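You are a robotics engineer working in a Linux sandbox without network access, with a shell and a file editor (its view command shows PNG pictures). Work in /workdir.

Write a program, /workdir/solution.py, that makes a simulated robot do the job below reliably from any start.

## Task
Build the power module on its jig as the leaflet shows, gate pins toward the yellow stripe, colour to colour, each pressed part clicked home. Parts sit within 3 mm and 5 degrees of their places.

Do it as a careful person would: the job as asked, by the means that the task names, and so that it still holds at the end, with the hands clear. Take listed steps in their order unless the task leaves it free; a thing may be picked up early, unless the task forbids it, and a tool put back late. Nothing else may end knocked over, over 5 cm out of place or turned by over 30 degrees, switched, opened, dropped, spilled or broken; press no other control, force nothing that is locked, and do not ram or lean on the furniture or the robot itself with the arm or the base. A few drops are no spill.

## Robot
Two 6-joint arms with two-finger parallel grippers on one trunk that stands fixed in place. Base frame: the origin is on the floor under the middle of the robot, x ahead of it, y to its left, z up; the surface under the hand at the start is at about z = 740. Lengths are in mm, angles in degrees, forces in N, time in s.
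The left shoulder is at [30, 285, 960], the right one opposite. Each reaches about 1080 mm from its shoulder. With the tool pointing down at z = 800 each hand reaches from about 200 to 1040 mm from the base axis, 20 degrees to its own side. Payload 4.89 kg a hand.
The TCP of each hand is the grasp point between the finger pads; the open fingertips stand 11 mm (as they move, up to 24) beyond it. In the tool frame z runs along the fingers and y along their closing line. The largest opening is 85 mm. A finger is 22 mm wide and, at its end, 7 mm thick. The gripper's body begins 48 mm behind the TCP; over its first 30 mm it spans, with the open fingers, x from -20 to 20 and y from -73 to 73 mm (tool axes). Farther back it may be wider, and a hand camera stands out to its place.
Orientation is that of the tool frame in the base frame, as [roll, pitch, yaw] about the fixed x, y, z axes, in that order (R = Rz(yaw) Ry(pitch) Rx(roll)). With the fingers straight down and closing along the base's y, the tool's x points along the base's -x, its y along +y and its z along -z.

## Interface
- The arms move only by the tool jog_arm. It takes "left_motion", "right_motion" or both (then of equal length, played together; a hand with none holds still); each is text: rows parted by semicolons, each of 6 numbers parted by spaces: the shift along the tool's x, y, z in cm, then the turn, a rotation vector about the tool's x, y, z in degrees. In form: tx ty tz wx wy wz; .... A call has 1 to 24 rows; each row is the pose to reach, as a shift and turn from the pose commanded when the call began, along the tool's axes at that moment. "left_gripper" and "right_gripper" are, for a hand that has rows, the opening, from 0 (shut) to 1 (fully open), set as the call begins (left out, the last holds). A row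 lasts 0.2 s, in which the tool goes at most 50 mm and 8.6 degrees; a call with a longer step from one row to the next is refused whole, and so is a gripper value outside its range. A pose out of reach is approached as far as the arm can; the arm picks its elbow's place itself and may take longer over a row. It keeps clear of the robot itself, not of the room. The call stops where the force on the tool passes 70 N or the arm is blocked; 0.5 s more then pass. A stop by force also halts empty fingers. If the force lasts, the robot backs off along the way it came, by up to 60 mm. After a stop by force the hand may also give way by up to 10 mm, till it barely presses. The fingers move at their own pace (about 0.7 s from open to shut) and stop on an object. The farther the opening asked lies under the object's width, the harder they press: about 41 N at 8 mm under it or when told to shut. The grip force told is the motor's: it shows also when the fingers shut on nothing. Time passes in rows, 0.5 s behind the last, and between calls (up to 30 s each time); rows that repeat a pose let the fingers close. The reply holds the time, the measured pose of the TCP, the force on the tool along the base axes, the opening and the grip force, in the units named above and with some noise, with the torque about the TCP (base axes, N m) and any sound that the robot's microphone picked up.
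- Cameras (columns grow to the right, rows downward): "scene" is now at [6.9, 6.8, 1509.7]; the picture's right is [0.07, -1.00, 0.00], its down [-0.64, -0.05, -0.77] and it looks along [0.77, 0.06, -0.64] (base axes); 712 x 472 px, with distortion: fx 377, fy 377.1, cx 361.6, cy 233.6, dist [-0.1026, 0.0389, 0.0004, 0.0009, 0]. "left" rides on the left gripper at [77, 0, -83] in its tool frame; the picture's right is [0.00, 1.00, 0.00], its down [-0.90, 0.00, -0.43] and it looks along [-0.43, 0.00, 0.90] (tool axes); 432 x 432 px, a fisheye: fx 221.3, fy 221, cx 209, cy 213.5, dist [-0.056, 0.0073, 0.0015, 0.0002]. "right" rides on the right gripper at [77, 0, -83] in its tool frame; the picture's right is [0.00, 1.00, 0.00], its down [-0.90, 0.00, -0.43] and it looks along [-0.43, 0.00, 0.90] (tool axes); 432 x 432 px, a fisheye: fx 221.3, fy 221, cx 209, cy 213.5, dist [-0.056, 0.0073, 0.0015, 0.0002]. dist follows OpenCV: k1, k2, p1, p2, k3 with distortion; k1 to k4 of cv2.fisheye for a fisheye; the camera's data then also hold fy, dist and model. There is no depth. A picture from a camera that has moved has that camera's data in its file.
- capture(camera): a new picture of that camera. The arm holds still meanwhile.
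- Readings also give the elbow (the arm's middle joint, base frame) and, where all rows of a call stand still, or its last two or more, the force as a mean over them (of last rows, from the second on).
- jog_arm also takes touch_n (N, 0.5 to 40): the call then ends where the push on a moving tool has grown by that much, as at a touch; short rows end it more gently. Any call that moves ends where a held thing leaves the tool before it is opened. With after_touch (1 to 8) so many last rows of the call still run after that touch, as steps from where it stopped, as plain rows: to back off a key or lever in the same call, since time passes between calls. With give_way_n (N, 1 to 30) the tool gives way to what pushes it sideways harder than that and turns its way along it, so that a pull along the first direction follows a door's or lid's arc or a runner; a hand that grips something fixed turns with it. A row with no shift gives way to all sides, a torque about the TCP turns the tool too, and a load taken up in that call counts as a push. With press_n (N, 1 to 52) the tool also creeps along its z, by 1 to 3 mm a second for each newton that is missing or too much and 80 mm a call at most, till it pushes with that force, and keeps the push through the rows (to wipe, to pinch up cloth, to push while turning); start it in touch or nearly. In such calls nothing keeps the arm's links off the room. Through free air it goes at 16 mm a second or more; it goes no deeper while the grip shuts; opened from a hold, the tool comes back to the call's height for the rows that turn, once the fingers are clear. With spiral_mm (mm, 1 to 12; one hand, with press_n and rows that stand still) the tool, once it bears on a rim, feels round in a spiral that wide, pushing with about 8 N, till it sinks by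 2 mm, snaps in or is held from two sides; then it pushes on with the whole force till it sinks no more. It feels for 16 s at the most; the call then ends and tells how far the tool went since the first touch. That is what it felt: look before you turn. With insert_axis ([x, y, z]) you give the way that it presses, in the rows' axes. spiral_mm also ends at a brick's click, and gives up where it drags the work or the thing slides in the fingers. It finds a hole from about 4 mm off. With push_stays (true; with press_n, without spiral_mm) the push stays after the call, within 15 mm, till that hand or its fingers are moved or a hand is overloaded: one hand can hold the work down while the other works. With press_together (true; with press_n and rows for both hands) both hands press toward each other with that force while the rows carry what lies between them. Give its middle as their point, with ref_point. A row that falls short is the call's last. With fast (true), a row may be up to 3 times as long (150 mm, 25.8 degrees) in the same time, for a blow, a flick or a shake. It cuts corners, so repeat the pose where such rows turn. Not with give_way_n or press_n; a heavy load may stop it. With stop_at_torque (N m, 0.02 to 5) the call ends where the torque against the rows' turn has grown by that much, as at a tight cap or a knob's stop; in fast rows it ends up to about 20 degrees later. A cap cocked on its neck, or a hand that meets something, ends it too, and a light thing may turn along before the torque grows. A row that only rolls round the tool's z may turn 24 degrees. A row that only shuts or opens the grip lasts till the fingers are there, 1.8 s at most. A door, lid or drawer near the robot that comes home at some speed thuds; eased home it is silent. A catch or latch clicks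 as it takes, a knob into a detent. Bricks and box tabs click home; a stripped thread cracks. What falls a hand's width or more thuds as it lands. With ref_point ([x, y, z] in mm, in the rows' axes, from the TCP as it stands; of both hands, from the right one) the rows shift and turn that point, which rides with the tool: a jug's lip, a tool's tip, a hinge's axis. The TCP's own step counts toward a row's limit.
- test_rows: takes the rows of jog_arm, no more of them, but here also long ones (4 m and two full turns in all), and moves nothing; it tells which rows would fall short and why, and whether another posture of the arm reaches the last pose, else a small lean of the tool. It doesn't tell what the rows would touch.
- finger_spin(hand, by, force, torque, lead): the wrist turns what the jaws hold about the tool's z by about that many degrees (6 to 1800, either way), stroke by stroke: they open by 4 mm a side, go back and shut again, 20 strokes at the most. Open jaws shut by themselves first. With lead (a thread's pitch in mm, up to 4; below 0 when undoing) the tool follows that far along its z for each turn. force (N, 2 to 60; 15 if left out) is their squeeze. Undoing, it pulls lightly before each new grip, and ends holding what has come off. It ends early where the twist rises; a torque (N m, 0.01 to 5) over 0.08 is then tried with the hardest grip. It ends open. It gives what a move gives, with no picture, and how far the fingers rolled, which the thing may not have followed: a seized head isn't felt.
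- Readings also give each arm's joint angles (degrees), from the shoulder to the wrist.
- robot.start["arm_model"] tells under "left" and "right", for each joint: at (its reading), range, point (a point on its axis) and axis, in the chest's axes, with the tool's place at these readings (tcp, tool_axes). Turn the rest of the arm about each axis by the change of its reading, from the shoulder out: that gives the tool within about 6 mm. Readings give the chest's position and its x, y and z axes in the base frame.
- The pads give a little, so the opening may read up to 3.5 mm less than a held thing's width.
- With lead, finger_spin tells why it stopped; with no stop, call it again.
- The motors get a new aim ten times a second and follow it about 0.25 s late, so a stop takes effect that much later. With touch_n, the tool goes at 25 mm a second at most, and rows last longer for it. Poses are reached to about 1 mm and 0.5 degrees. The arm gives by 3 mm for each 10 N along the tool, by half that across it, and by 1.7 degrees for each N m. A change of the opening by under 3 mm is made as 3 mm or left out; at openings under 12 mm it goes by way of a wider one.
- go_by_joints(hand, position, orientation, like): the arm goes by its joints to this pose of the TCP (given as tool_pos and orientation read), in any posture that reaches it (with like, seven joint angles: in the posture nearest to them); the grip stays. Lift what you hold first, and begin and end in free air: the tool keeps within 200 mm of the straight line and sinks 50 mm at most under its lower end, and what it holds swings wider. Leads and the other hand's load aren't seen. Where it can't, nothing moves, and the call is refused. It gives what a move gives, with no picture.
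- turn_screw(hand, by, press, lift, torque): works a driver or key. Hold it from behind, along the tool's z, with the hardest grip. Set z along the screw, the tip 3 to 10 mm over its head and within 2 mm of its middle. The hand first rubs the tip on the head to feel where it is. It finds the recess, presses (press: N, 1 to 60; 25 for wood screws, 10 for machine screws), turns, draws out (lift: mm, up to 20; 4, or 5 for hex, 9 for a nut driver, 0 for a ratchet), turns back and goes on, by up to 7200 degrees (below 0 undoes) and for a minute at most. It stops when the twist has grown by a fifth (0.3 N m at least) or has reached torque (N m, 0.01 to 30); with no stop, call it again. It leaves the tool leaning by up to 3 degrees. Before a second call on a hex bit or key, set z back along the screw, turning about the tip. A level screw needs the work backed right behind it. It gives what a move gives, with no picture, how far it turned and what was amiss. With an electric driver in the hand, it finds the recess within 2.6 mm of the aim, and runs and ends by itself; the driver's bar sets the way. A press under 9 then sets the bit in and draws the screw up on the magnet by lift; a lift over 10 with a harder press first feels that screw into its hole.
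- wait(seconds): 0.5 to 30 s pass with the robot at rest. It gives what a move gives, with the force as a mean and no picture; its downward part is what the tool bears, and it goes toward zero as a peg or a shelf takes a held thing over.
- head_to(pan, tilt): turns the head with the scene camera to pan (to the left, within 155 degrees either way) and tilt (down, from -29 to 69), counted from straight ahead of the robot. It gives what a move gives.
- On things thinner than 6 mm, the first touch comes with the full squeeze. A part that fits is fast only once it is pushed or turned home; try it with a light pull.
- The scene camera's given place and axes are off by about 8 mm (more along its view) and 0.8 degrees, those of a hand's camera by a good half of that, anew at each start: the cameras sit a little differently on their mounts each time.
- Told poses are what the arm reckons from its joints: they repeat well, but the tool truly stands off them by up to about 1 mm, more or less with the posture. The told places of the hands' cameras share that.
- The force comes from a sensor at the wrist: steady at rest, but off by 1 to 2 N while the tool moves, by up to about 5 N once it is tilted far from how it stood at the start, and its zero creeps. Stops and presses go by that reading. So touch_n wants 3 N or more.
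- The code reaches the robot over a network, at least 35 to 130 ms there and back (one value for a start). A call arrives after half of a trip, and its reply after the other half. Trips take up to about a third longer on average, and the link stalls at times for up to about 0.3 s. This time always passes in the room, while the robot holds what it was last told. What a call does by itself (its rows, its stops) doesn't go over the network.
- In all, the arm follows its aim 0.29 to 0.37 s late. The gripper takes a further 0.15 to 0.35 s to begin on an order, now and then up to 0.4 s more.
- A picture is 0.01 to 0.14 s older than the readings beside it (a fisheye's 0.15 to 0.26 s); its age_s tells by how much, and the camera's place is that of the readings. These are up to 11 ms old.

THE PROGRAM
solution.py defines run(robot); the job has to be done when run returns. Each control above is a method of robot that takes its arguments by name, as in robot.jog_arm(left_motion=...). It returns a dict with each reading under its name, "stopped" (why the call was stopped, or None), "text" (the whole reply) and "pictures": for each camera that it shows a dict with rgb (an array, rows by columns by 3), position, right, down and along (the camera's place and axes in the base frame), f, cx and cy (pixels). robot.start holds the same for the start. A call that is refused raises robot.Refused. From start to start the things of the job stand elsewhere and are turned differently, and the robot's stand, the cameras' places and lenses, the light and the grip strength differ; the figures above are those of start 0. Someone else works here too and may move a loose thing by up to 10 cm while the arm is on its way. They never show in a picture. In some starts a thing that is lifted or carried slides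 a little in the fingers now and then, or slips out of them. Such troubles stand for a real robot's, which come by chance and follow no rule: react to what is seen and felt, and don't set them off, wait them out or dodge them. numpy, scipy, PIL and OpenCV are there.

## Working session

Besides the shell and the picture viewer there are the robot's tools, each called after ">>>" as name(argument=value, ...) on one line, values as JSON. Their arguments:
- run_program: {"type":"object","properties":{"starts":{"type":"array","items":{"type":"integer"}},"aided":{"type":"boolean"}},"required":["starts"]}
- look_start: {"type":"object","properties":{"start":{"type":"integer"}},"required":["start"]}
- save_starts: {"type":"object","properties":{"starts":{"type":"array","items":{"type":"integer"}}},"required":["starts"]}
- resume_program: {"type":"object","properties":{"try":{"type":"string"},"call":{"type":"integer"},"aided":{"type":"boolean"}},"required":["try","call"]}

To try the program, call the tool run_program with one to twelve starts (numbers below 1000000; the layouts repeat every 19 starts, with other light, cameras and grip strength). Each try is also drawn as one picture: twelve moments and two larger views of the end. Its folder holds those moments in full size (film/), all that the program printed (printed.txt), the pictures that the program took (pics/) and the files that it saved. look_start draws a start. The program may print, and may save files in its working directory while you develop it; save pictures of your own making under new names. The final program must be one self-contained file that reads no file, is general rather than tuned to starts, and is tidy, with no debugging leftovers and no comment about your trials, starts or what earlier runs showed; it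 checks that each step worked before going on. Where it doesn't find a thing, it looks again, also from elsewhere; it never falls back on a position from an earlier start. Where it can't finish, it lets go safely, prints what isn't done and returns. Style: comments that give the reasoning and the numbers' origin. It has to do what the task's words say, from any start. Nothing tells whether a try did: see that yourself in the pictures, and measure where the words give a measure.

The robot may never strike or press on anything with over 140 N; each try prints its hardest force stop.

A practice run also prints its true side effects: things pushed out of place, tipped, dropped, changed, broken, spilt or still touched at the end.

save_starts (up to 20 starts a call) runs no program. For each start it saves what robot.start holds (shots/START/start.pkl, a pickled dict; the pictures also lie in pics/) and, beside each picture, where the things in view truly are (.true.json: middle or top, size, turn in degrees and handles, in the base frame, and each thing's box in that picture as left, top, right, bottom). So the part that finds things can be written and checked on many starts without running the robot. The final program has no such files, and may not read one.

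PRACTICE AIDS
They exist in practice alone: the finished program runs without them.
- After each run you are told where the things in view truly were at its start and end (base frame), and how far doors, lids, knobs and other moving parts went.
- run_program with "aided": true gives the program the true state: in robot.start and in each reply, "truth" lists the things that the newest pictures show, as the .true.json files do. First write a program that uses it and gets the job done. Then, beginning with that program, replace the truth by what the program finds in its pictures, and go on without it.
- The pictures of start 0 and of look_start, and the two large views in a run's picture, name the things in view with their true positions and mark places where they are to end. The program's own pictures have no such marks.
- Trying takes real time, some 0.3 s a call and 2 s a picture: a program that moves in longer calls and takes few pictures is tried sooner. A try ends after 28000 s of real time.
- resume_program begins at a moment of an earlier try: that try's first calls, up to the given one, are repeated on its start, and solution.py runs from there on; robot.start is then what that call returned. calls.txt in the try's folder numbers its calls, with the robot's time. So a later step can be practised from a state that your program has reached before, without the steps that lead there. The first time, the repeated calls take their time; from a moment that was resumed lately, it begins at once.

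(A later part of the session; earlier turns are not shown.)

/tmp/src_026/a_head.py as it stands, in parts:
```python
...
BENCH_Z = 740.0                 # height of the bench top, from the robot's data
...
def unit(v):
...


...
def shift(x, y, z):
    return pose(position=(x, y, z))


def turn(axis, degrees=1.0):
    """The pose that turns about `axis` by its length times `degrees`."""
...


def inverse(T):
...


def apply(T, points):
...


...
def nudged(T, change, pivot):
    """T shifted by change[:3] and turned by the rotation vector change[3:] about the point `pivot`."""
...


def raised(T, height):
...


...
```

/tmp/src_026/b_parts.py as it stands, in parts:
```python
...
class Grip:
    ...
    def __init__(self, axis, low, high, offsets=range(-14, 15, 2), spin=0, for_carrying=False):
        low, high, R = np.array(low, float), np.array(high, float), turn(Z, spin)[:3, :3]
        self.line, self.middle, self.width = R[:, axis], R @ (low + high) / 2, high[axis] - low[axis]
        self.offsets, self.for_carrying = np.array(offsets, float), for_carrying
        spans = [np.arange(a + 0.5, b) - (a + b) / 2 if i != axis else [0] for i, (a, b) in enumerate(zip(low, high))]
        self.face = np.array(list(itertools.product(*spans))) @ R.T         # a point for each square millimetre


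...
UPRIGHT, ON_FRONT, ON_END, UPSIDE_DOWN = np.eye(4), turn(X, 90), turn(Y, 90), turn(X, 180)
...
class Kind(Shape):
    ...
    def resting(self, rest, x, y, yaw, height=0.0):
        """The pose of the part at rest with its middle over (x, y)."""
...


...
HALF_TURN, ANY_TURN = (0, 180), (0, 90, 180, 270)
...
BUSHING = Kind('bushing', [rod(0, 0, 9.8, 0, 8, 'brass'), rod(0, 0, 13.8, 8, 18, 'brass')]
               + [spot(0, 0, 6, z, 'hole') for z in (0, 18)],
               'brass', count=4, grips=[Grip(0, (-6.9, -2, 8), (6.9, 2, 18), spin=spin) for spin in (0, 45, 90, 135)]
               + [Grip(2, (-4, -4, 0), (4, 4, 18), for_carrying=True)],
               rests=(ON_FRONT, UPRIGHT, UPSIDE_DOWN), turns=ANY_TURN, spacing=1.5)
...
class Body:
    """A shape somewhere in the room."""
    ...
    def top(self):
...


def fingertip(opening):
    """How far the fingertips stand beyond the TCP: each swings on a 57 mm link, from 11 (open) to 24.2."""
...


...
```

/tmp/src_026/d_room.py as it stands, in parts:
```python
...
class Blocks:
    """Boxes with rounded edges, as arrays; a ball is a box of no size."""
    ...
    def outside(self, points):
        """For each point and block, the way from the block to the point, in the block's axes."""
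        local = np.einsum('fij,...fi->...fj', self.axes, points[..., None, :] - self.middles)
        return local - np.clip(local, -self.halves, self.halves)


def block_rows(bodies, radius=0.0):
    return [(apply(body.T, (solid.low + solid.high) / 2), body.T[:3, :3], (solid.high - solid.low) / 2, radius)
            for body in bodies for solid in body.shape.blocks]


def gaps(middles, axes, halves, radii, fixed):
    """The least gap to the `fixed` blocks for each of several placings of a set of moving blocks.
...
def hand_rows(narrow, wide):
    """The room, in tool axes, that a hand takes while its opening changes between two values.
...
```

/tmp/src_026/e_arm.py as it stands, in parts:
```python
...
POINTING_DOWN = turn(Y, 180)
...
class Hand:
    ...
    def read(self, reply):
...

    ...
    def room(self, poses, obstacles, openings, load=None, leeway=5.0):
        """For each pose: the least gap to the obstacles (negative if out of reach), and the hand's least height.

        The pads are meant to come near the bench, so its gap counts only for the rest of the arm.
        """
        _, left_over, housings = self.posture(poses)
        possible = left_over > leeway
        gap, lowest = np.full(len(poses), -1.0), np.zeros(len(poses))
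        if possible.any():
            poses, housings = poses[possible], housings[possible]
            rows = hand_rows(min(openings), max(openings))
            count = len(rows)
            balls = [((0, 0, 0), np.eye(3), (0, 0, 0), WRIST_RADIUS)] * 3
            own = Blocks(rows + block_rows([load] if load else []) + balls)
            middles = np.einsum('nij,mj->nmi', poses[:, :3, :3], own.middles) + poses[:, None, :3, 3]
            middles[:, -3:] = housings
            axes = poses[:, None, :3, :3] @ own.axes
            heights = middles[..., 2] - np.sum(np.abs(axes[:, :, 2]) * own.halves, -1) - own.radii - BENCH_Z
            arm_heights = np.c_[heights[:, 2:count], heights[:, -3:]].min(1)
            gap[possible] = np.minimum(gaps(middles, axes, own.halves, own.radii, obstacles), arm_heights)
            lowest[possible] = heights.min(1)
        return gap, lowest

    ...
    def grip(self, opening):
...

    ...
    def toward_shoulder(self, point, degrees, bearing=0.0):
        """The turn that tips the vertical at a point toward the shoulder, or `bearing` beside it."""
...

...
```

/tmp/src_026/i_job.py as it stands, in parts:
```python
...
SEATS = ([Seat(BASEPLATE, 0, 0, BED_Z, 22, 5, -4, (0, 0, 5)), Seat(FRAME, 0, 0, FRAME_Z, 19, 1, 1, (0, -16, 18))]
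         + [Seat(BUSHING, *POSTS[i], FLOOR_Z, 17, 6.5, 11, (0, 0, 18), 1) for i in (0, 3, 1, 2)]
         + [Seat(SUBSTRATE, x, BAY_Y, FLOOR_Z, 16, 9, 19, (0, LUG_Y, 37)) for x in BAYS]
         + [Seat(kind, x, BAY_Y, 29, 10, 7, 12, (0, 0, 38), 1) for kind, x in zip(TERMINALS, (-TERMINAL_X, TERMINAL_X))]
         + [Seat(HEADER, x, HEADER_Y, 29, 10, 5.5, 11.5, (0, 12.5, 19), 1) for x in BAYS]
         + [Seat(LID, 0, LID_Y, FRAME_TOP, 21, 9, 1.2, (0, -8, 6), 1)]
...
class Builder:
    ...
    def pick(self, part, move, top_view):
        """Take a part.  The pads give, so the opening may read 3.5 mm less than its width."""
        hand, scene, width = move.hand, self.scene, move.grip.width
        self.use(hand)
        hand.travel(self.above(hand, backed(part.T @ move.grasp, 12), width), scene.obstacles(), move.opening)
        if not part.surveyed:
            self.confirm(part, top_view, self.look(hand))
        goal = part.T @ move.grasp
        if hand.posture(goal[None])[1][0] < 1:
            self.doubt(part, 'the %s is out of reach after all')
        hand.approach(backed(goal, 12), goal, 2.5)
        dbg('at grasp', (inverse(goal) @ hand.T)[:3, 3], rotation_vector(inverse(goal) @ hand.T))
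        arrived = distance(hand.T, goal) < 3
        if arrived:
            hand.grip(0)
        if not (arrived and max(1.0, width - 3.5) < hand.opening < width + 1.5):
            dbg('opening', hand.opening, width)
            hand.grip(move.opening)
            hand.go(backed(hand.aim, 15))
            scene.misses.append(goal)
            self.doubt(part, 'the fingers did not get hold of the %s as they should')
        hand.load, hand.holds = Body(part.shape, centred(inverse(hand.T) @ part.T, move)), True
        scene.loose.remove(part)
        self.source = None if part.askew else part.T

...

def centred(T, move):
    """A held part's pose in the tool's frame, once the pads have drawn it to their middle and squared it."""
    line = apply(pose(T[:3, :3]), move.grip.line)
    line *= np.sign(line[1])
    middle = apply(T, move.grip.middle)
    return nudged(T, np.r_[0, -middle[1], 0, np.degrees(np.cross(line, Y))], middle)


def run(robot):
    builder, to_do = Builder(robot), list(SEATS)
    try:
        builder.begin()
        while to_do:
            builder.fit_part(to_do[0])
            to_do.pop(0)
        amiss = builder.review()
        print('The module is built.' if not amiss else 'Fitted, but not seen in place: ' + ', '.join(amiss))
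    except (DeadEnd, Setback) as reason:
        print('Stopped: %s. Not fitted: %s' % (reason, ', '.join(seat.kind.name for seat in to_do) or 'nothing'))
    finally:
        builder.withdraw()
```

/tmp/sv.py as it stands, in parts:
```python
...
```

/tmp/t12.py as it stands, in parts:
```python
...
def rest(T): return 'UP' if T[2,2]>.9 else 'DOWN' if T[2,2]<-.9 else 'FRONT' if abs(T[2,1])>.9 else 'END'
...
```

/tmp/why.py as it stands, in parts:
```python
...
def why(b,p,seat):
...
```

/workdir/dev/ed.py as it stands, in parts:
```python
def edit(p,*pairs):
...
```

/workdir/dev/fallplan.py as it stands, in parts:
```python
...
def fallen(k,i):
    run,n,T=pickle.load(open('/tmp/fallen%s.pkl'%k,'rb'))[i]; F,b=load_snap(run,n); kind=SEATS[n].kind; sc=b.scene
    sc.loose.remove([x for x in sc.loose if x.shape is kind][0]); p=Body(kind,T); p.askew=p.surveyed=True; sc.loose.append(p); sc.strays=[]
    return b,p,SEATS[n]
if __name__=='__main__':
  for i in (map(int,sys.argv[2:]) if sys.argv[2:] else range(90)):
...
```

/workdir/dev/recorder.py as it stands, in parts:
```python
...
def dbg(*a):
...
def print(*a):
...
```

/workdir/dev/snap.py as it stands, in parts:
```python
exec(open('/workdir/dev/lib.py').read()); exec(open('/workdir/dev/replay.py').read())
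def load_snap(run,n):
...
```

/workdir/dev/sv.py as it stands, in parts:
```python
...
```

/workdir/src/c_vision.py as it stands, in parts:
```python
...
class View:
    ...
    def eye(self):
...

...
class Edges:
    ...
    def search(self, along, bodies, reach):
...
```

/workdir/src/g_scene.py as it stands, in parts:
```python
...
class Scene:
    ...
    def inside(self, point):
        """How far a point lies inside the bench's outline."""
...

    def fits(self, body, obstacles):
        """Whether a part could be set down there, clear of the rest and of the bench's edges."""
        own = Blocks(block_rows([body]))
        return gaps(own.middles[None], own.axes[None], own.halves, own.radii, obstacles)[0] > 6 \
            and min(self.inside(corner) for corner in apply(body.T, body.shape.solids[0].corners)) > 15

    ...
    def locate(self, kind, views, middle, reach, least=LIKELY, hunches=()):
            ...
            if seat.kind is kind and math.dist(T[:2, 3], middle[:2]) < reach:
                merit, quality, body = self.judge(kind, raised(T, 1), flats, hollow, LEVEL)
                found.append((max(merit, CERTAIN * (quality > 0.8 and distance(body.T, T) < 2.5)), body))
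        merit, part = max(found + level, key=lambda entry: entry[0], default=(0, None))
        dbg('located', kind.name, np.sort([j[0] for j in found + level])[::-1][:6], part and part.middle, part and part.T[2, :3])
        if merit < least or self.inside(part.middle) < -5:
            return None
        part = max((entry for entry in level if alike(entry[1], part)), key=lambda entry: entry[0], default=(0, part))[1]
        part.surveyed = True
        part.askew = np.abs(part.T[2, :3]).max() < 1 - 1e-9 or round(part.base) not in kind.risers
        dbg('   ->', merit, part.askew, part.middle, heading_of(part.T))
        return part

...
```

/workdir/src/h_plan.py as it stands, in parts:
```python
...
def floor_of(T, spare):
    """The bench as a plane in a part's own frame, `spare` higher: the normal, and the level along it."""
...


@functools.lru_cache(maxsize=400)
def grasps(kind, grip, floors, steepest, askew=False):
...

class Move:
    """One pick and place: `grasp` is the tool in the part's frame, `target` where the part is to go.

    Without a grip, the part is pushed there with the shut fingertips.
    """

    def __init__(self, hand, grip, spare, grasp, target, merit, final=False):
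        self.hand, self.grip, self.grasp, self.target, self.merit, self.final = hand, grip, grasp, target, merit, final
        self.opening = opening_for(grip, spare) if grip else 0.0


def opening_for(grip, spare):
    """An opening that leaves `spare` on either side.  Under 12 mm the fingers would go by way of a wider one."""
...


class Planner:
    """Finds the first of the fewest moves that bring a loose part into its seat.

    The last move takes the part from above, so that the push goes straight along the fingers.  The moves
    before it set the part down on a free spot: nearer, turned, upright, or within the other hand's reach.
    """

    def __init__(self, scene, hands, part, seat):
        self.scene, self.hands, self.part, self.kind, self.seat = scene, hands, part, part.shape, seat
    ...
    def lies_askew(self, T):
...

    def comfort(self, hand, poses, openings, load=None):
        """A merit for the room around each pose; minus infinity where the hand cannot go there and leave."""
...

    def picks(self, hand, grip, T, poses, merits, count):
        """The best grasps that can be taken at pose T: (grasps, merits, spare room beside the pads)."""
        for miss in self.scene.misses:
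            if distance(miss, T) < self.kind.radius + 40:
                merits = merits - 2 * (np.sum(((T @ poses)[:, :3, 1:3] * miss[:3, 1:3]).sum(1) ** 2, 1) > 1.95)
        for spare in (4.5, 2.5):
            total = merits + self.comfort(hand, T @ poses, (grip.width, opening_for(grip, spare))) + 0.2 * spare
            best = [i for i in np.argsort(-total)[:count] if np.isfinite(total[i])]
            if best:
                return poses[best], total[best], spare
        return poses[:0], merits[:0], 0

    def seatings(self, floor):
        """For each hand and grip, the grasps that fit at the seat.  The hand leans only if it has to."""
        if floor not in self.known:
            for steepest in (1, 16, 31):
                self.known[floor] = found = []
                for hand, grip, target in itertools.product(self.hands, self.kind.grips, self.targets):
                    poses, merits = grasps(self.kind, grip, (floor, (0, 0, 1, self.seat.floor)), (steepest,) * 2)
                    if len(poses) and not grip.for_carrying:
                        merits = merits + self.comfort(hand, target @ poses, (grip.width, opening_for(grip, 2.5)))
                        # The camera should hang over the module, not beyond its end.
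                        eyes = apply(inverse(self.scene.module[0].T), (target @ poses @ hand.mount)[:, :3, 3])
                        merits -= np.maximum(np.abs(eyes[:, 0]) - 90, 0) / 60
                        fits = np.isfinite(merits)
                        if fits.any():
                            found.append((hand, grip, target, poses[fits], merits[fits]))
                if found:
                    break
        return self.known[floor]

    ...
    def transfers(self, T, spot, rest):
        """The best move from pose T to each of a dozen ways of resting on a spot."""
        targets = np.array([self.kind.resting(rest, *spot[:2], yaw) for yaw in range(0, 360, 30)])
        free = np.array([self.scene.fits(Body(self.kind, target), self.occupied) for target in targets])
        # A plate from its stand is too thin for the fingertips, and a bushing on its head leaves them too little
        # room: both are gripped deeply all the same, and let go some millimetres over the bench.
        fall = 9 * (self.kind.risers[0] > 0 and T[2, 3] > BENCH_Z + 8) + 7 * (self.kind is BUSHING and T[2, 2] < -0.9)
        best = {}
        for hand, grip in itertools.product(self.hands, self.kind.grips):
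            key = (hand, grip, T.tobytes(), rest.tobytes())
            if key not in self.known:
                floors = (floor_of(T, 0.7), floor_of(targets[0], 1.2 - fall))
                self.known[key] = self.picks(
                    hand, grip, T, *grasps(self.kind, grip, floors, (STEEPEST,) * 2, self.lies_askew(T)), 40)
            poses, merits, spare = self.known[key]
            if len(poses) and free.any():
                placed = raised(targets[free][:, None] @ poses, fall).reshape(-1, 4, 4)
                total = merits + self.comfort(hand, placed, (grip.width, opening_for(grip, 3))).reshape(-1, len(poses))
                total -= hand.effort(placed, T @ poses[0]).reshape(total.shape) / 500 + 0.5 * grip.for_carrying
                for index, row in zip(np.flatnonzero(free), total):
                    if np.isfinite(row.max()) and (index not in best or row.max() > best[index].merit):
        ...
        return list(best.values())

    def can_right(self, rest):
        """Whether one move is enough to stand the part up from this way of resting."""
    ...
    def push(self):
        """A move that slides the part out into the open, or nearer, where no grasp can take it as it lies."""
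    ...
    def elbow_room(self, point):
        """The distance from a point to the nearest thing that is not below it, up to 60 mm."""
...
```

```bash
cd /workdir && python3 - <<'E'
exec(open('dev/ed.py').read())
edit('src/d_room.py',("""        return local - np.clip(local, -self.halves, self.halves)
""","""        return local - np.clip(local, -self.halves, self.halves)

    def placed(self, poses):
        \"\"\"The middles, axes, half sizes and radii of the blocks when they are moved to each of these poses.\"\"\"
        middles = np.einsum('nij,mj->nmi', poses[:, :3, :3], self.middles) + poses[:, None, :3, 3]
        return middles, poses[:, None, :3, :3] @ self.axes, self.halves, self.radii
"""))
edit('src/e_arm.py',(("            own = Blocks(rows + block_rows","            lowest[possible]"),
"""            middles, axes, halves, radii = Blocks(rows + block_rows([load] if load else []) + balls).placed(poses)
            middles[:, -3:] = housings
            heights = middles[..., 2] - np.sum(np.abs(axes[:, :, 2]) * halves, -1) - radii - BENCH_Z
            arm_heights = np.c_[heights[:, 2:count], heights[:, -3:]].min(1)
            gap[possible] = np.minimum(gaps(middles, axes, halves, radii, obstacles), arm_heights)
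"""))
edit('src/g_scene.py',("""        own = Blocks(block_rows([body]))
        return gaps(own.middles[None], own.axes[None], own.halves, own.radii, obstacles)[0] > 6 \\""",
"""        return gaps(*Blocks(block_rows([body])).placed(UPRIGHT[None]), obstacles)[0] > 6 \\"""))
edit('src/b_parts.py',("self.offsets, self.for_carrying = np.array(offsets, float), for_carrying","self.offsets, self.spin, self.for_carrying = offsets, spin, for_carrying"))
edit('src/h_plan.py',(("@functools.lru_cache(maxsize=400)","class Move:"),
'''def ways_to_grasp(grip, sloping, askew):
    """Rows of: the turn about the closing line, its slope, and shifts along the faces, back, and toward one pad.

    A part that lies `askew` may be hemmed in, so that ways off the grid are drawn for it as well.
    """
    slopes_ = (0, -6, 6, -12, 12, -18, 18) if sloping else (0,)
    grid = list(itertools.product(np.arange(-60, 61, 7.5), slopes_, grip.offsets, (0, 4), (0,)))
    random, span = np.random.default_rng(0), np.abs(grip.face).max() + 6
    drawn = random.uniform((-60, -45, -span, 0, -2), (60, 45, span, 12, 2), (5000 * askew, 5))
    return np.vstack([grid, drawn * random.choice((0, 0.4, 1), drawn.shape)])


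@functools.lru_cache(maxsize=200)
def grasps(kind, grip, floors, steepest, askew=False):
    """Tool poses, in the part's frame, that take it by a grip and keep the fingertips above each floor.

    The closing line stays level.  Only for a plate, which has no other grip to offer when it lies far away,
    may it slope, and for a part that lies `askew` on the first floor.  Returns the poses and their merits, the best
    first: a grasp is the better, the more of the faces it holds, the nearer to their middle, and the less it leans.
    """
    normals, levels = np.array(floors)[:, :3], np.array(floors)[:, 3]
    if np.any(np.abs(normals @ grip.line) > (0.1 + 0.7 * askew, 0.1)):
        return np.zeros((0, 4, 4)), np.zeros(0)
    angle, slope, offset, back, aside = ways_to_grasp(grip, kind.large and min(steepest) > 45, askew).T
    down = -unit(normals[0] - grip.line * (normals[0] @ grip.line))
    # The tool's axes as it takes the part, and as it sets it down, when the pads have squared the part.
    taking, setting = (np.c_[np.cross(grip.line, down), grip.line, down]
                       @ Rotation.from_euler('YX', np.c_[angle, tilt], degrees=True).as_matrix()
                       for tilt in (slope, 0 * slope))
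    leans = np.degrees(np.arccos(np.clip(-np.c_[taking[..., 2] @ normals[0], setting[..., 2] @ normals[1]], -1, 1)))
    middles = grip.middle + offset[:, None] * taking[..., 0] + aside[:, None] * taking[..., 1]
    lag = grip.width / 2 * np.abs(np.sin(np.radians(slope)))        # one fingertip is behind the other
    u, v = setting[..., 2] @ grip.face.T, setting[..., 0] @ grip.face.T
    between = np.abs(v - offset[:, None]) <= 11
    deepest = np.min([(middles @ normal - level - np.abs(normal @ R)[:, :2] @ (11, grip.width / 2 + 12))
                      / np.maximum(-R[..., 2] @ normal, 0.1) for R, normal, level in zip((taking, setting), normals, levels)]
                     + [np.where(between, u, -99).max(1) + 4 + lag,
                        (setting[..., 2] @ (kind.corners - grip.middle).T).min(1) + 34 + 99 * kind.large], 0)
    bite = (deepest - back - lag)[:, None] - u
    held = between & (bite > 0) & (bite < 37 - 2 * lag[:, None])
    share = held.sum(1) / min(len(grip.face), 130)
    off_middle = np.abs(offset if kind.large else np.sum(v * held, 1) / np.maximum(held.sum(1), 1))
    merits = 3 * np.minimum(share, 0.7) - 0.08 * off_middle ** 0.9 - 0.02 * np.abs(offset) - 0.1 * back \\
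        - np.sum(leans ** 2, 1) / 3000 - (0.15 if kind.large else 0.05) * np.abs(slope) - 0.3 * np.abs(aside)
    poses = np.tile(np.eye(4), (len(merits), 1, 1))
    poses[:, :3, :3] = taking
    poses[:, :3, 3] = middles + (deepest - back - fingertip(grip.width))[:, None] * taking[..., 2]
    # A small part that reaches less than 5 mm between the pads may be squeezed out at their tips.
    good = np.all(leans < steepest, 1) & (share > (0.5 if kind.large and not askew else 0.2)) \\
        & (kind.large | askew | ((bite * held).max(1) > 5))
    if askew:
        hand = Blocks(hand_rows(*[opening_for(grip, 2.5)] * 2))
        good[good] = gaps(*hand.placed(poses[good]), Blocks(block_rows([Body(kind, turn(Z, grip.spin))]))) > 0.4
    order = np.flatnonzero(good)[np.argsort(merits[good].round(9), kind='stable')[::-1]]
    return (poses[order, None] @ np.array([turn(Z, 180), np.eye(4)])).reshape(-1, 4, 4), merits[order].repeat(2)


'''))
E
cat > /tmp/cmpg.py <<'E'
exec(open('/workdir/dev/lib.py').read()); new=grasps
s=open('/tmp/src_026/h_plan.py').read(); exec(s[s.index('@functools.lru_cache(maxsize=400)'):s.index('class Move')]); old=grasps
t=[0,0]
for seat in SEATS:
  kind=seat.kind
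  for gi,g in enumerate(kind.grips):
    for ri,r in enumerate(kind.rests):
      f0=floor_of(kind.resting(r,0,0,0,kind.risers[0]),.7)
      for f1,st in [((0,0,1,seat.floor),s) for s in (1,16,31)]+[(floor_of(kind.resting(q,0,0,0),1.2-9*(kind.risers[0]>0)),61) for q in kind.rests]:
        t0=time.time(); a=old(kind,g,(f0,f1),(st,st)); t1=time.time(); b=new(kind,g,(f0,f1),(st,st)); t[0]+=t1-t0; t[1]+=time.time()-t1
        if len(a[0])!=len(b[0]) or not np.allclose(a[1],b[1]) or not np.allclose(np.sort(a[0].reshape(-1,16),0),np.sort(b[0].reshape(-1,16),0),atol=1e-6): print(kind.name,gi,ri,f1,st,len(a[0]),len(b[0]),a[1][:1],b[1][:1])
print(t)
E
python3 /tmp/cmpg.py | sed 's/np.float64//g'
```

```text
baseplate 0 0 ((0.0), (0.0), (1.0), (-7.8)) 61 880 880 [2.1] [2.1]
frame 0 0 ((0.0), (0.0), (1.0), (1.2)) 61 620 640 [2.1] [2.1]
bushing 0 1 ((0.0), (0.0), (1.0), (1.2)) 61 660 660 [2.1] [2.1]
bushing 1 1 ((0.0), (0.0), (1.0), (1.2)) 61 660 660 [2.1] [2.1]
bushing 2 1 ((0.0), (0.0), (1.0), (1.2)) 61 660 660 [2.1] [2.1]
bushing 3 1 ((0.0), (0.0), (1.0), (1.2)) 61 660 660 [2.1] [2.1]
bushing 0 1 ((0.0), (0.0), (1.0), (1.2)) 61 660 660 [2.1] [2.1]
bushing 1 1 ((0.0), (0.0), (1.0), (1.2)) 61 660 660 [2.1] [2.1]
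bushing 2 1 ((0.0), (0.0), (1.0), (1.2)) 61 660 660 [2.1] [2.1]
bushing 3 1 ((0.0), (0.0), (1.0), (1.2)) 61 660 660 [2.1] [2.1]
bushing 0 1 ((0.0), (0.0), (1.0), (1.2)) 61 660 660 [2.1] [2.1]
bushing 1 1 ((0.0), (0.0), (1.0), (1.2)) 61 660 660 [2.1] [2.1]
bushing 2 1 ((0.0), (0.0), (1.0), (1.2)) 61 660 660 [2.1] [2.1]
bushing 3 1 ((0.0), (0.0), (1.0), (1.2)) 61 660 660 [2.1] [2.1]
bushing 0 1 ((0.0), (0.0), (1.0), (1.2)) 61 660 660 [2.1] [2.1]
bushing 1 1 ((0.0), (0.0), (1.0), (1.2)) 61 660 660 [2.1] [2.1]
bushing 2 1 ((0.0), (0.0), (1.0), (1.2)) 61 660 660 [2.1] [2.1]
bushing 3 1 ((0.0), (0.0), (1.0), (1.2)) 61 660 660 [2.1] [2.1]
substrate 0 0 ((0.0), (0.0), (1.0), (1.2)) 61 1016 1016 [2.1] [2.1]
substrate 1 0 (0, 0, 1, 19) 16 222 222 [2.08] [2.08]
substrate 1 0 (0, 0, 1, 19) 31 386 386 [2.08] [2.08]
substrate 1 0 ((0.0), (0.0), (1.0), (1.2)) 61 906 906 [2.08] [2.08]
substrate 0 0 ((0.0), (0.0), (1.0), (1.2)) 61 1016 1016 [2.1] [2.1]
substrate 1 0 (0, 0, 1, 19) 16 222 222 [2.08] [2.08]
substrate 1 0 (0, 0, 1, 19) 31 386 386 [2.08] [2.08]
substrate 1 0 ((0.0), (0.0), (1.0), (1.2)) 61 906 906 [2.08] [2.08]
substrate 0 0 ((0.0), (0.0), (1.0), (1.2)) 61 1016 1016 [2.1] [2.1]
substrate 1 0 (0, 0, 1, 19) 16 222 222 [2.08] [2.08]
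substrate 1 0 (0, 0, 1, 19) 31 386 386 [2.08] [2.08]
substrate 1 0 ((0.0), (0.0), (1.0), (1.2)) 61 906 906 [2.08] [2.08]
red terminal 0 2 ((0.0), (1.0), (0.0), (-7.8)) 61 864 864 [2.1] [2.1]
red terminal 1 0 ((0.0), (0.0), (1.0), (1.2)) 61 788 788 [2.1] [2.1]
blue terminal 0 2 ((0.0), (1.0), (0.0), (-7.8)) 61 864 864 [2.1] [2.1]
blue terminal 1 0 ((0.0), (0.0), (1.0), (1.2)) 61 788 788 [2.1] [2.1]
header 0 0 ((0.0), (1.0), (0.0), (-2.3)) 61 222 222 [2.1] [2.1]
header 0 0 ((0.0), (0.0), (1.0), (1.2)) 61 8 8 [-0.93] [-0.93]
header 0 1 ((0.0), (0.0), (1.0), (1.2)) 61 688 688 [2.1] [2.1]
header 2 2 ((-1.0), (0.0), (0.0), (-7.8)) 61 588 588 [2.1] [2.1]
header 0 0 ((0.0), (1.0), (0.0), (-2.3)) 61 222 222 [2.1] [2.1]
header 0 0 ((0.0), (0.0), (1.0), (1.2)) 61 8 8 [-0.93] [-0.93]
header 0 1 ((0.0), (0.0), (1.0), (1.2)) 61 688 688 [2.1] [2.1]
header 2 2 ((-1.0), (0.0), (0.0), (-7.8)) 61 588 588 [2.1] [2.1]
header 0 0 ((0.0), (1.0), (0.0), (-2.3)) 61 222 222 [2.1] [2.1]
header 0 0 ((0.0), (0.0), (1.0), (1.2)) 61 8 8 [-0.93] [-0.93]
header 0 1 ((0.0), (0.0), (1.0), (1.2)) 61 688 688 [2.1] [2.1]
header 2 2 ((-1.0), (0.0), (0.0), (-7.8)) 61 588 588 [2.1] [2.1]
lid 0 0 ((0.0), (0.0), (1.0), (-7.8)) 61 504 488 [0.43] [0.43]
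orange cover 0 0 ((0.0), (1.0), (0.0), (-4.3)) 61 564 564 [2.1] [2.1]
orange cover 0 0 ((0.0), (0.0), (1.0), (1.2)) 61 36 36 [0.2] [0.2]
orange cover 0 0 ((0.0), (0.0), (-1.0), (-17.8)) 61 36 36 [0.2] [0.2]
orange cover 0 1 (0, 0, 1, 7) 31 384 384 [2.1] [2.1]
orange cover 0 1 ((0.0), (0.0), (1.0), (1.2)) 61 776 776 [2.1] [2.1]
orange cover 0 3 ((0.0), (0.0), (-1.0), (-17.8)) 61 776 776 [2.1] [2.1]
orange cover 2 2 ((-1.0), (0.0), (0.0), (-9.8)) 61 820 820 [2.1] [2.1]
green cover 0 0 ((0.0), (1.0), (0.0), (-4.3)) 61 564 564 [2.1] [2.1]
green cover 0 0 ((0.0), (0.0), (1.0), (1.2)) 61 36 36 [0.2] [0.2]
green cover 0 0 ((0.0), (0.0), (-1.0), (-17.8)) 61 36 36 [0.2] [0.2]
green cover 0 1 (0, 0, 1, 7) 31 384 384 [2.1] [2.1]
green cover 0 1 ((0.0), (0.0), (1.0), (1.2)) 61 776 776 [2.1] [2.1]
green cover 0 3 ((0.0), (0.0), (-1.0), (-17.8)) 61 776 776 [2.1] [2.1]
green cover 2 2 ((-1.0), (0.0), (0.0), (-9.8)) 61 820 820 [2.1] [2.1]
yellow cover 0 0 ((0.0), (1.0), (0.0), (-4.3)) 61 564 564 [2.1] [2.1]
yellow cover 0 0 ((0.0), (0.0), (1.0), (1.2)) 61 36 36 [0.2] [0.2]
yellow cover 0 0 ((0.0), (0.0), (-1.0), (-17.8)) 61 36 36 [0.2] [0.2]
yellow cover 0 1 (0, 0, 1, 7) 31 384 384 [2.1] [2.1]
yellow cover 0 1 ((0.0), (0.0), (1.0), (1.2)) 61 776 776 [2.1] [2.1]
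yellow cover 0 3 ((0.0), (0.0), (-1.0), (-17.8)) 61 776 776 [2.1] [2.1]
yellow cover 2 2 ((-1.0), (0.0), (0.0), (-9.8)) 61 820 820 [2.1] [2.1]
shorting bar 0 1 ((0.0), (0.0), (1.0), (1.2)) 61 860 536 [2.1] [2.1]
shorting bar 0 1 ((-1.0), (0.0), (0.0), (-53.3)) 61 226 134 [0.75] [0.75]
shorting bar 0 2 ((0.0), (0.0), (1.0), (1.2)) 61 236 224 [0.75] [0.75]
shorting bar 0 2 ((-1.0), (0.0), (0.0), (-53.3)) 61 1260 1212 [2.1] [2.1]
shorting bar 0 2 ((0.0), (0.0), (-1.0), (-10.8)) 61 236 224 [0.75] [0.75]
shorting bar 0 3 ((-1.0), (0.0), (0.0), (-53.3)) 61 226 134 [0.75] [0.75]
shorting bar 0 3 ((0.0), (0.0), (-1.0), (-10.8)) 61 860 536 [2.1] [2.1]
shorting bar 1 0 ((0.0), (1.0), (0.0), (-4.3)) 61 604 392 [2.1] [2.1]
shorting bar 1 0 ((-1.0), (0.0), (0.0), (-53.3)) 61 132 88 [0.75] [0.75]
shorting bar 1 2 ((0.0), (1.0), (0.0), (-4.3)) 61 196 184 [0.75] [0.75]
shorting bar 1 2 ((-1.0), (0.0), (0.0), (-53.3)) 61 1252 1204 [2.1] [2.1]
[2.645355224609375, 0.9985158443450928]
```

```bash
cd /workdir && sed -i 's/        if len(a\[0\])!=len(b\[0\]) or.*/        if len(a[0])==len(b[0])>0: D.append((abs(a[1]-b[1]).max(),abs(np.sort(a[0].reshape(-1,16),0)-np.sort(b[0].reshape(-1,16),0)).max()))/; s/^t=\[0,0\]/t=[0,0];D=[]/; s/^print(t)/print(np.max(D,0))/' /tmp/cmpg.py && python3 /tmp/cmpg.py && python3 - <<'E'
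exec(open('dev/ed.py').read())
edit('src/h_plan.py',
(("        for spare in (4.5, 2.5):","    def seatings"),
'''        for first, spare in itertools.product(range(0, len(poses), 1300), (4.5, 2.5)):      # lots spare memory
            lot = slice(first, first + 1300)
            total = merits[lot] + self.comfort(hand, T @ poses[lot], (grip.width, opening_for(grip, spare)))
            best = [i for i in np.argsort(-total)[:count] if np.isfinite(total[i])]
            if best:
                return poses[lot][best], total[best] + 0.2 * spare, spare
        return poses[:0], merits[:0], 0

'''),
("""                placed = raised(targets[free][:, None] @ poses, fall).reshape(-1, 4, 4)
""","""                squared = np.array([inverse(centred(inverse(grasp), grip)) for grasp in poses])
                placed = raised(targets[free][:, None] @ squared, fall).reshape(-1, 4, 4)
"""),
("""            rests = [UPRIGHT] if stops == 1 else [lying] if not self.lies_askew(T) and self.can_right(lying) \\
                else filter(self.can_right, self.kind.rests)
""","""            rests = [UPRIGHT] if stops == 1 else [lying] if not self.lies_askew(T) and self.can_right(lying) \\
                else [rest for rest in self.kind.rests if self.can_right(rest) or stops > 2 and self.lies_askew(T)]
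"""),
('''class Planner:''','''def centred(T, grip):
    """A held part's pose in the tool's frame, once the pads have drawn it to their middle and squared it."""
    line = T[:3, :3] @ grip.line
    axis, middle = np.cross(line * np.sign(line[1]), Y), apply(T, grip.middle)
    return nudged(T, np.r_[0, -middle[1], 0, unit(axis) * math.degrees(math.asin(np.linalg.norm(axis)))], middle)


class Planner:'''))
edit('src/i_job.py',(("def centred(T, move):","def run(robot)"),""),("centred(inverse(hand.T) @ part.T, move))","centred(inverse(hand.T) @ part.T, move.grip))"))
E
cat > dev/fp.sh <<'E'
cd /workdir; export OMP_NUM_THREADS=1 OPENBLAS_NUM_THREADS=1
for k in 0 1; do timeout 560 python3 dev/fallplan.py $k $( [ "$1" ] && grep -v grasp /tmp/$1$k.txt | cut -d' ' -f2) > /tmp/$2$k.txt 2>&1 & done; wait
cat /tmp/$2[01].txt | awk '{print $3}' | sed 's/[0-9]*$//' | sort | uniq -c; cat /tmp/$2[01].txt | grep -v grasp | sort -k4,4 | sed 's/  */ /g' | cut -c1-90
E
chmod +x dev/fp.sh; dev/fp.sh fp fq
```

```text
[0.11 0.75]
     11 NONE
     17 grasp
     29 push
1 45 push56 bar [ 4. -39. 17.] [ 0. -0.24 -0.97] base 10 28s merit -1.8
0 0 push56 bushing [-133. 49. 7.] [ 0. -0.98 0.21] base 0 1s merit -1.8
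0 19 push8 bushing [82. 23. 42.] [-0.68 -0.72 -0.11] base 34 1s merit -1.7
0 29 push56 bushing [-38. -40. 17.] [-0.97 -0. 0.24] base 10 17s merit -1.6
0 30 push8 bushing [-81. 19. 43.] [ 0.64 -0.76 0.11] base 36 1s merit -1.2
0 36 push56 bushing [84. -1. 38.] [-0.98 -0. 0.19] base 31 1s merit -1.7
0 37 push55 bushing [ 20. -65. 7.] [1. 0. 0.09] base 0 1s merit -1.7
0 60 NONE bushing [-46. 17. 30.] [0.97 0. 0.24] base 23 4s None
0 63 push19 bushing [-31. 14. 32.] [ 0.01 0. -1. ] base 23 14s merit -2.1
0 72 NONE bushing [-5. -4. 30.] [-0. 1. 0.04] base 23 6s None
0 73 push56 bushing [-100. 72. 7.] [1. 0. 0.1] base 0 0s merit -0.5
0 89 NONE bushing [-8. 15. 30.] [ 1. -0. 0.1] base 23 2s None
1 18 push44 bushing [-86. -49. 17.] [-0.97 -0. 0.24] base 10 2s merit -1.4
1 21 push56 bushing [90. 6. 38.] [-1. -0. 0.] base 31 1s merit -1.8
1 25 push56 bushing [-88. 5. 40.] [-0. -0. -1.] base 31 7s merit -1.9
1 70 push19 bushing [-8. -8. 32.] [0. 0. 1.] base 23 13s merit -2.1
1 73 push7 bushing [-39. -4. 32.] [ 0. 0. -1.] base 23 14s merit -2.0
1 9 push56 bushing [-45. -42. 17.] [ 1. -0. 0.04] base 10 10s merit -1.4
0 32 push56 cover [83. 45. 16.] [-0. -1. 0.] base 10 2s merit -1.0
1 57 push56 cover [-1. 43. 16.] [-0. -1. 0.] base 10 11s merit -1.4
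1 67 NONE cover [-4. 43. 16.] [ 0. -1. -0.] base 10 11s None
0 1 NONE header [-44. -5. 34.] [0.4 0.92 0.02] base 27 2s None
0 45 push56 header [-43. -39. 14.] [-0. -1. -0.] base 10 10s merit -1.8
0 48 push8 header [-55. 10. 34.] [-1. 0.01 -0. ] base 25 12s merit -2.1
0 49 push8 header [ 40. -10. 38.] [ 0. -0. 1.] base 25 10s merit -2.1
0 67 push55 header [107. 41. 14.] [-0. -1. -0.] base 10 1s merit -1.2
0 78 NONE header [47. -1. 28.] [-0. 1. -0.] base 25 5s None
1 3 NONE header [-4. -6. 28.] [ 0. -1. -0.01] base 25 2s None
1 34 push56 header [ 10. -41. 14.] [ 0. -1. -0.] base 10 10s merit -1.4
1 35 push56 header [-91. -38. 19.] [1. 0. 0.] base 10 7s merit -1.8
1 36 push8 header [112. 67. 4.] [ 0. -1. -0.] base 0 0s merit -1.8
1 55 NONE header [-47. -1. 29.] [-0.03 0.98 -0.2 ] base 25 4s None
1 59 NONE header [48. -1. 28.] [-0. -1. -0.] base 25 1s None
1 83 NONE header [-46. -3. 28.] [-0. 1. 0.] base 25 7s None
1 52 push20 lid [-81. 61. 11.] [ 0. -0.34 0.94] base 0 1s merit -0.4
1 76 push7 substrate [32. 14. 51.] [-0.49 -0.86 -0.18] base 27 0s merit -0.8
1 81 NONE substrate [-36. -22. 34.] [ 0.12 0.81 -0.57] base 25 0s None
0 6 push56 terminal [-53. -42. 14.] [ 1. 0. -0.] base 10 9s merit -1.4
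1 22 push56 terminal [ 4. -66. 4.] [-1. -0. -0.] base 0 9s merit -0.9
1 82 push56 terminal [-77. 64. 9.] [ 0.74 0.68 -0.01] base 0 3s merit -1.8
```

```bash
cd /workdir && diff -rq /tmp/src_026 src; sed -n '/def picks/,/def seatings/p;/    def push(self)/,$p' src/h_plan.py; grep -n "centred" src/*.py
```

```text
Files /tmp/src_026/b_parts.py and src/b_parts.py differ
Files /tmp/src_026/c_vision.py and src/c_vision.py differ
Files /tmp/src_026/d_room.py and src/d_room.py differ
Files /tmp/src_026/e_arm.py and src/e_arm.py differ
Files /tmp/src_026/g_scene.py and src/g_scene.py differ
Files /tmp/src_026/h_plan.py and src/h_plan.py differ
Files /tmp/src_026/i_job.py and src/i_job.py differ
    def picks(self, hand, grip, T, poses, merits, count):
        """The best grasps that can be taken at pose T: (grasps, merits, spare room beside the pads)."""
        for miss in self.scene.misses:
            if distance(miss, T) < self.kind.radius + 40:
                merits = merits - 2 * (np.sum(((T @ poses)[:, :3, 1:3] * miss[:3, 1:3]).sum(1) ** 2, 1) > 1.95)
        for first, spare in itertools.product(range(0, len(poses), 1300), (4.5, 2.5)):      # lots spare memory
            lot = slice(first, first + 1300)
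            total = merits[lot] + self.comfort(hand, T @ poses[lot], (grip.width, opening_for(grip, spare)))
            best = [i for i in np.argsort(-total)[:count] if np.isfinite(total[i])]
            if best:
                return poses[lot][best], total[best] + 0.2 * spare, spare
        return poses[:0], merits[:0], 0

    def seatings(self, floor):
    def push(self):
        """A move that slides the part out into the open, or nearer, where no grasp can take it as it lies."""
        part, own, slides = self.part, Blocks(block_rows([self.part])), []
        for heading in range(0, 360, 15):
            steps = np.outer(np.arange(4, 61, 4), apply(turn(Z, heading), X))
            axes = np.tile(own.axes, (len(steps), 1, 1, 1))
            gap = gaps(own.middles + steps[:, None] + 2 * Z, axes, own.halves, own.radii, self.obstacles)
            ends = [end for end in part.middle + steps[np.minimum.accumulate(gap) > 0][1::3]
                    if self.scene.inside(end) > min(40, self.scene.inside(part.middle))
                    and end[0] < max(900, part.middle[0])]
            slides += [(self.elbow_room(end) - max(0, end[0] - 850) / 3, end - part.middle) for end in ends]
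        for _, step in sorted(slides, key=lambda slide: -slide[0]):
            moves = [move for hand in self.hands for move in self.pushes(hand, step, own)]
            if moves:
                return max(moves, key=lambda move: move.merit)
        return None

    def pushes(self, hand, step, own):
        """The ways for a hand to put its shut fingertips 2.5 mm behind the part, low down, and push it by `step`."""
        part, way = self.part, unit(step)
        tip = np.array([(x, y, fingertip(0)) for x in (-11, 11) for y in (-7.3, 7.3)])
        backs = np.arange(0, self.kind.radius + 30, 1.5)
        ledges = self.scene.ledges(np.r_[(part.middle - (self.kind.radius + 3) * way)[:2], BENCH_Z + part.top], 9)
        heights = [part.base + 1.5] + [ledge + 1.1 for ledge in ledges if part.base + 2 < ledge < part.top - 1.8]
        heading = math.degrees(math.atan2(way[1], way[0]))
        for (lean, bearing), yaw in itertools.product([(0, 0), *itertools.product((15, 30), (0, -35, 35))], ANY_TURN):
            T = hand.toward_shoulder(part.middle, lean, bearing) @ turn(Z, heading + yaw) @ POINTING_DOWN
            corners = apply(T, tip)
            for height in heights:
                low = shift(*part.middle[:2] - corners.mean(0)[:2], BENCH_Z + height - corners[:, 2].min()) @ T
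                starts = np.array([shift(*-back * way) @ low for back in backs])
                for start in starts[hand.room(starts, own, (0,))[0] > 2.5][:1]:
                    way_through = np.array([shift(*share * step) @ start for share in np.linspace(0, 1, 6)])
                    merit = self.comfort(hand, way_through, (0,)).min() - lean / 40 - (height - part.base) / 20
                    if np.isfinite(merit):
                        yield Move(hand, None, 0, inverse(part.T) @ start, shift(*step) @ part.T, merit)

    def elbow_room(self, point):
        """The distance from a point to the nearest thing that is not below it, up to 60 mm."""
        outside = np.einsum('fij,fj->fi', self.obstacles.axes, self.obstacles.outside(point))
        return np.linalg.norm(outside[outside[:, 2] < 2], axis=1).min(initial=60)
src/h_plan.py:103:def centred(T, grip):
src/h_plan.py:208:                squared = np.array([inverse(centred(inverse(grasp), grip)) for grasp in poses])
src/i_job.py:201:        hand.load, hand.holds = Body(part.shape, centred(inverse(hand.T) @ part.T, move.grip)), True
```

```bash
cd /workdir && python3 - <<'E'
exec(open('dev/ed.py').read())
edit('src/g_scene.py',("""        part.surveyed = True
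""","""        # Of the poses that look the same, the one nearest to a known way of resting is noted.
        twins = [part.T @ turn(Z, angle) for angle in (range(360) if kind is BUSHING else kind.turns)]
        part.T = max(twins, key=lambda T: max(T[2, :3] @ rest[2, :3] for rest in kind.rests))
        part.surveyed = True
"""))
edit('src/h_plan.py',(("    def push(self):","    def elbow_room"),
'''    def push(self):
        """A move that slides the part out into the open, or nearer, where no grasp can take it as it lies."""
        part, own, slides = self.part, Blocks(block_rows([self.part])), []
        random = np.random.default_rng(len(self.scene.misses))      # a push that did no good is not simply repeated
        for heading in range(0, 360, 15):
            steps = np.outer(np.arange(4, 61, 4), apply(turn(Z, heading), X))
            gap = gaps(*own.placed(np.array([shift(*step + 2 * Z) for step in steps])), self.obstacles)
            for step in steps[np.minimum.accumulate(gap) > 0][1:]:
                end = part.middle + step
                if self.scene.inside(end) > min(40, self.scene.inside(part.middle)) and end[0] < max(920, part.middle[0]):
                    gain = self.elbow_room(end) - max(0, end[0] - 850) / 3 + random.normal(0, 1.5)
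                    slides += [(gain, step, False), (gain - 25, step, True)]        # dragging is less sure to work
        for _, step, drag in sorted(slides, key=lambda slide: -slide[0]):
            moves = [move for hand in self.hands for move in self.pushes(hand, step, own, drag)]
            if moves:
                return max(moves, key=lambda move: move.merit)
        return None

    def pushes(self, hand, step, own, drag):
        """The ways to move the part by `step` with shut fingertips: from 2.5 mm behind it, or dragging it by its top."""
        part, way = self.part, unit(step)
        tip = np.array([(x, y, fingertip(0)) for x in (-11, 11) for y in (-7.3, 7.3)])
        if drag:
            backs, heights = (0, -4, -8), [part.top - 1.5]
        else:
            backs, step = np.arange(0, self.kind.radius + 30, 1.5), step + 5 * way
            ledges = self.scene.ledges(np.r_[(part.middle - (self.kind.radius + 3) * way)[:2], BENCH_Z + part.top], 9)
            heights = [part.base + 1.5] + [ledge + 1.1 for ledge in ledges if part.base + 2 < ledge < part.top - 1.8]
        heading = math.degrees(math.atan2(way[1], way[0]))
        for (lean, bearing), yaw in itertools.product([(0, 0), *itertools.product((15, 30), (0, -35, 35))], ANY_TURN):
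            T = hand.toward_shoulder(part.middle, lean, bearing) @ turn(Z, heading + yaw) @ POINTING_DOWN
            corners = apply(T, tip)
            for height in heights:
                low = shift(*part.middle[:2] - corners.mean(0)[:2], BENCH_Z + height - corners[:, 2].min()) @ T
                starts = np.array([shift(*-back * way) @ low for back in backs])
                for start in starts if drag else starts[hand.room(starts, own, (0,))[0] > 2.5][:1]:
                    way_through = np.array([shift(*share * step) @ start for share in np.linspace(0, 1, 6)])
                    merit = self.comfort(hand, way_through, (0,)).min() - lean / 40 - (height - part.base) / 20
                    if np.isfinite(merit):
                        yield Move(hand, None, 0, inverse(part.T) @ start, shift(*step) @ part.T, merit)

'''))
edit('dev/fallplan.py',("sc.strays=[]\n","sc.strays=[]\n    p.T=max([T@turn(Z,a) for a in (range(360) if kind is BUSHING else kind.turns)],key=lambda T:max(T[2,:3]@r[2,:3] for r in kind.rests))\n"))
E
dev/fp.sh fq fr
```

```text
      2 NONE
     16 grasp
     22 push
1 45 push52 bar [ 4. -39. 17.] [ 0. -0.24 -0.97] base 10 25s merit -1.1
0 29 push60 bushing [-38. -40. 17.] [-0. 0.97 0.24] base 10 19s merit -1.5
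0 60 push15 bushing [-46. 17. 30.] [-0. 0.97 0.24] base 23 8s merit -1.2
0 63 push21 bushing [-31. 14. 32.] [ 0.01 0. -1. ] base 23 14s merit -2.1
0 72 push7 bushing [-5. -4. 30.] [-0. 1. 0.04] base 23 8s merit -1.2
0 89 push12 bushing [-8. 15. 30.] [0. 1. 0.1] base 23 7s merit -1.6
1 25 push65 bushing [-88. 5. 40.] [-0. -0. -1.] base 31 8s merit -2.0
1 70 push21 bushing [-8. -8. 32.] [0. 0. 1.] base 23 12s merit -2.1
1 73 push16 bushing [-39. -4. 32.] [ 0. 0. -1.] base 23 14s merit -2.0
0 1 NONE header [-44. -5. 34.] [0.4 0.92 0.02] base 27 2s None
0 45 push52 header [-43. -39. 14.] [ 0. 1. -0.] base 10 13s merit -0.7
0 48 push12 header [-55. 10. 34.] [-1. 0.01 -0. ] base 25 11s merit -2.9
0 49 push12 header [ 40. -10. 38.] [ 0. -0. 1.] base 25 10s merit -2.1
0 78 push8 header [47. -1. 28.] [-0. 1. -0.] base 25 5s merit -1.4
1 3 push8 header [-4. -6. 28.] [-0. 1. -0.01] base 25 5s merit -1.4
1 55 push8 header [-47. -1. 29.] [-0.03 0.98 -0.2 ] base 25 4s merit -1.2
1 59 push8 header [48. -1. 28.] [ 0. 1. -0.] base 25 6s merit -1.2
1 83 push8 header [-46. -3. 28.] [-0. 1. 0.] base 25 8s merit -1.2
1 52 push24 lid [-81. 61. 11.] [ 0. -0.34 0.94] base 0 1s merit -0.8
1 76 push12 substrate [32. 14. 51.] [-0.49 -0.86 -0.18] base 27 0s merit -0.8
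1 81 NONE substrate [-36. -22. 34.] [ 0.12 0.81 -0.57] base 25 0s None
0 6 push59 terminal [-53. -42. 14.] [-1. -0. -0.] base 10 14s merit -0.7
1 22 push52 terminal [ 4. -66. 4.] [-1. -0. -0.] base 0 11s merit -0.6
1 82 push64 terminal [-77. 64. 9.] [-0.74 -0.68 -0.01] base 0 1s merit -1.8
```

```bash
cd /workdir && cat > /tmp/ev.py <<'E'
import glob,re,collections,numpy as np
R=collections.defaultdict(list)
for f in sorted(glob.glob('/workdir/runs/02[3-6]*/dbg.txt')):
    L=open(f).read().split('\n'); k=None
    for i,l in enumerate(L):
        if '=====' in l: k=l.split()[-1]
        m=re.search(r'hover fit (\w+) \[(.*?)\] ([-\d.]+)',l)
        if m:
            nxt=[x for x in L[i+1:i+6]]; bad=[x.split('PRINT')[1][-28:] for x in nxt if 'PRINT' in x and 'purpose' not in x]
            R[k].append((float(m[3]),m[1][0],f.split('/')[3][1:3]+'_'+f.split('/')[3][9:],l.split()[0][1:],bad[:1]))
for k,v in R.items(): print(k,len(v),np.percentile([x[0] for x in v],[5,25,50]).round(2),*sorted(v)[:4])
E
python3 /tmp/ev.py | tr -d "'"; cat > /tmp/why2.py <<'E'
exec(open('/tmp/why.py').read().rsplit("if __name__",1)[0]); exec(open('/workdir/dev/fallplan.py').read().split("if __name__")[0])
for a in sys.argv[1:]: k,i=a.split(':'); why(*fallen(k,int(i)))
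E
python3 /tmp/why2.py 1:52 1:22 1:82; python3 /tmp/why.py 026_start47:530 026_start48:1017 026_start44:97
```

```text
bushing 305 [1.59 1.7  1.77] (-1.0, T, 24_34, 197, [does not lie as it seemed to]) (-1.0, T, 25_32, 207, [does not lie as it seemed to]) (1.02, T, 24_36, 103, []) (1.28, F, 26_40, 226, [])
baseplate 41 [1.6  1.9  1.92] (1.07, T, 26_44, 72, [e slipped out of the fingers]) (1.24, T, 24_23, 95, []) (1.6, T, 25_29, 61, []) (1.67, T, 24_34, 140, [])
frame 35 [1.19 1.72 1.74] (-0.26, T, 25_29, 84, [does not lie as it seemed to]) (1.14, T, 26_50, 98, []) (1.21, T, 26_46, 98, []) (1.67, T, 26_45, 124, [])
substrate 90 [1.37 1.57 1.6 ] (1.18, T, 25_26, 283, []) (1.23, T, 26_43, 355, []) (1.25, T, 25_30, 337, []) (1.26, T, 26_43, 366, [])
terminal 67 [1.51 1.6  1.69] (1.35, T, 25_29, 395, []) (1.41, T, 25_26, 367, []) (1.48, T, 26_48, 509, []) (1.51, T, 25_39, 391, [])
header 189 [1.19 1.41 1.49] (0.66, T, 25_30, 436, []) (0.74, T, 24_34, 558, []) (0.78, T, 24_57, 423, []) (0.94, T, 25_29, 432, [])
lid 36 [0.58 1.62 1.76] (0.54, T, 25_29, 580, [does not lie as it seemed to]) (0.56, T, 25_35, 606, [does not lie as it seemed to]) (0.59, T, 26_48, 739, [does not lie as it seemed to]) (0.62, T, 25_27, 571, [])
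cover 192 [1.79 1.92 1.95] (1.54, T, 26_48, 902, []) (1.56, T, 25_41, 608, []) (1.59, T, 26_42, 742, []) (1.64, T, 24_34, 774, [])
bar 34 [1.75 1.89 1.9 ] (1.36, T, 26_40, 922, []) (1.72, T, 26_40, 906, []) (1.77, T, 26_43, 818, []) (1.84, T, 24_36, 683, [])
lid [882.1 231.4 751. ] [ 0.   -0.34  0.94] strays []
 grip 0 rest 0 True left 114 reach 72 best gap -1.0 / in reach -1.0 comf 0
 grip 0 rest 0 True right 114 reach 0 best gap -1.0 / in reach -9.0 comf 0
blue terminal [754.1 146.6 744. ] [-1. -0. -0.] strays []
 grip 1 rest 0 True left 88 reach 88 best gap -2.0 / in reach -2.0 comf 0
 grip 1 rest 0 True right 88 reach 88 best gap -2.0 / in reach -2.0 comf 0
 grip 1 rest 1 True left 3470 reach 3470 best gap 0.0 / in reach 0.0 comf 0
 grip 1 rest 1 True right 3470 reach 2572 best gap 0.0 / in reach 0.0 comf 0
red terminal [884.5  75.7 749.2] [-0.74 -0.68 -0.01] strays []
 grip 0 rest 0 True left 6 reach 6 best gap -3.0 / in reach -3.0 comf 0
 grip 0 rest 0 True right 6 reach 6 best gap -3.0 / in reach -3.0 comf 0
 grip 1 rest 1 True left 60 reach 2 best gap 1.9 / in reach 0.0 comf 0
 grip 1 rest 1 True right 60 reach 0 best gap 1.9 / in reach -9.0 comf 0
lid [892.1 -49.5 749. ] [-0.01 -0.29  0.96] strays []
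 grip 0 rest 0 True left 134 reach 0 best gap 7.6 / in reach -9.0 comf 0
 grip 0 rest 0 True right 134 reach 0 best gap 7.6 / in reach -9.0 comf 0
shorting bar [863.7  21.6 790.5] [0. 1. 0.] strays [array([1173., -101.,  759.]), array([1152.,  302.,  759.])]
 grip 1 rest 0 False left 6316 reach 4370 best gap 4.9 / in reach 3.5 comf 12
 grip 1 rest 0 False right 6316 reach 2986 best gap 4.9 / in reach 4.9 comf 36
 grip 1 rest 2 True left 202 reach 202 best gap -1.0 / in reach -1.0 comf 0
 grip 1 rest 2 True right 202 reach 0 best gap -1.0 / in reach -9.0 comf 0
baseplate [828.3 104.4 775.3] [-0.    0.63  0.77] strays [array([916., 419., 759.]), array([921., 417., 759.]), array([981., 290., 759.])]
 grip 0 rest 0 True left 1414 reach 1414 best gap 0.0 / in reach 0.0 comf 0
 grip 0 rest 0 True right 1414 reach 1414 best gap 0.0 / in reach 0.0 comf 0
```

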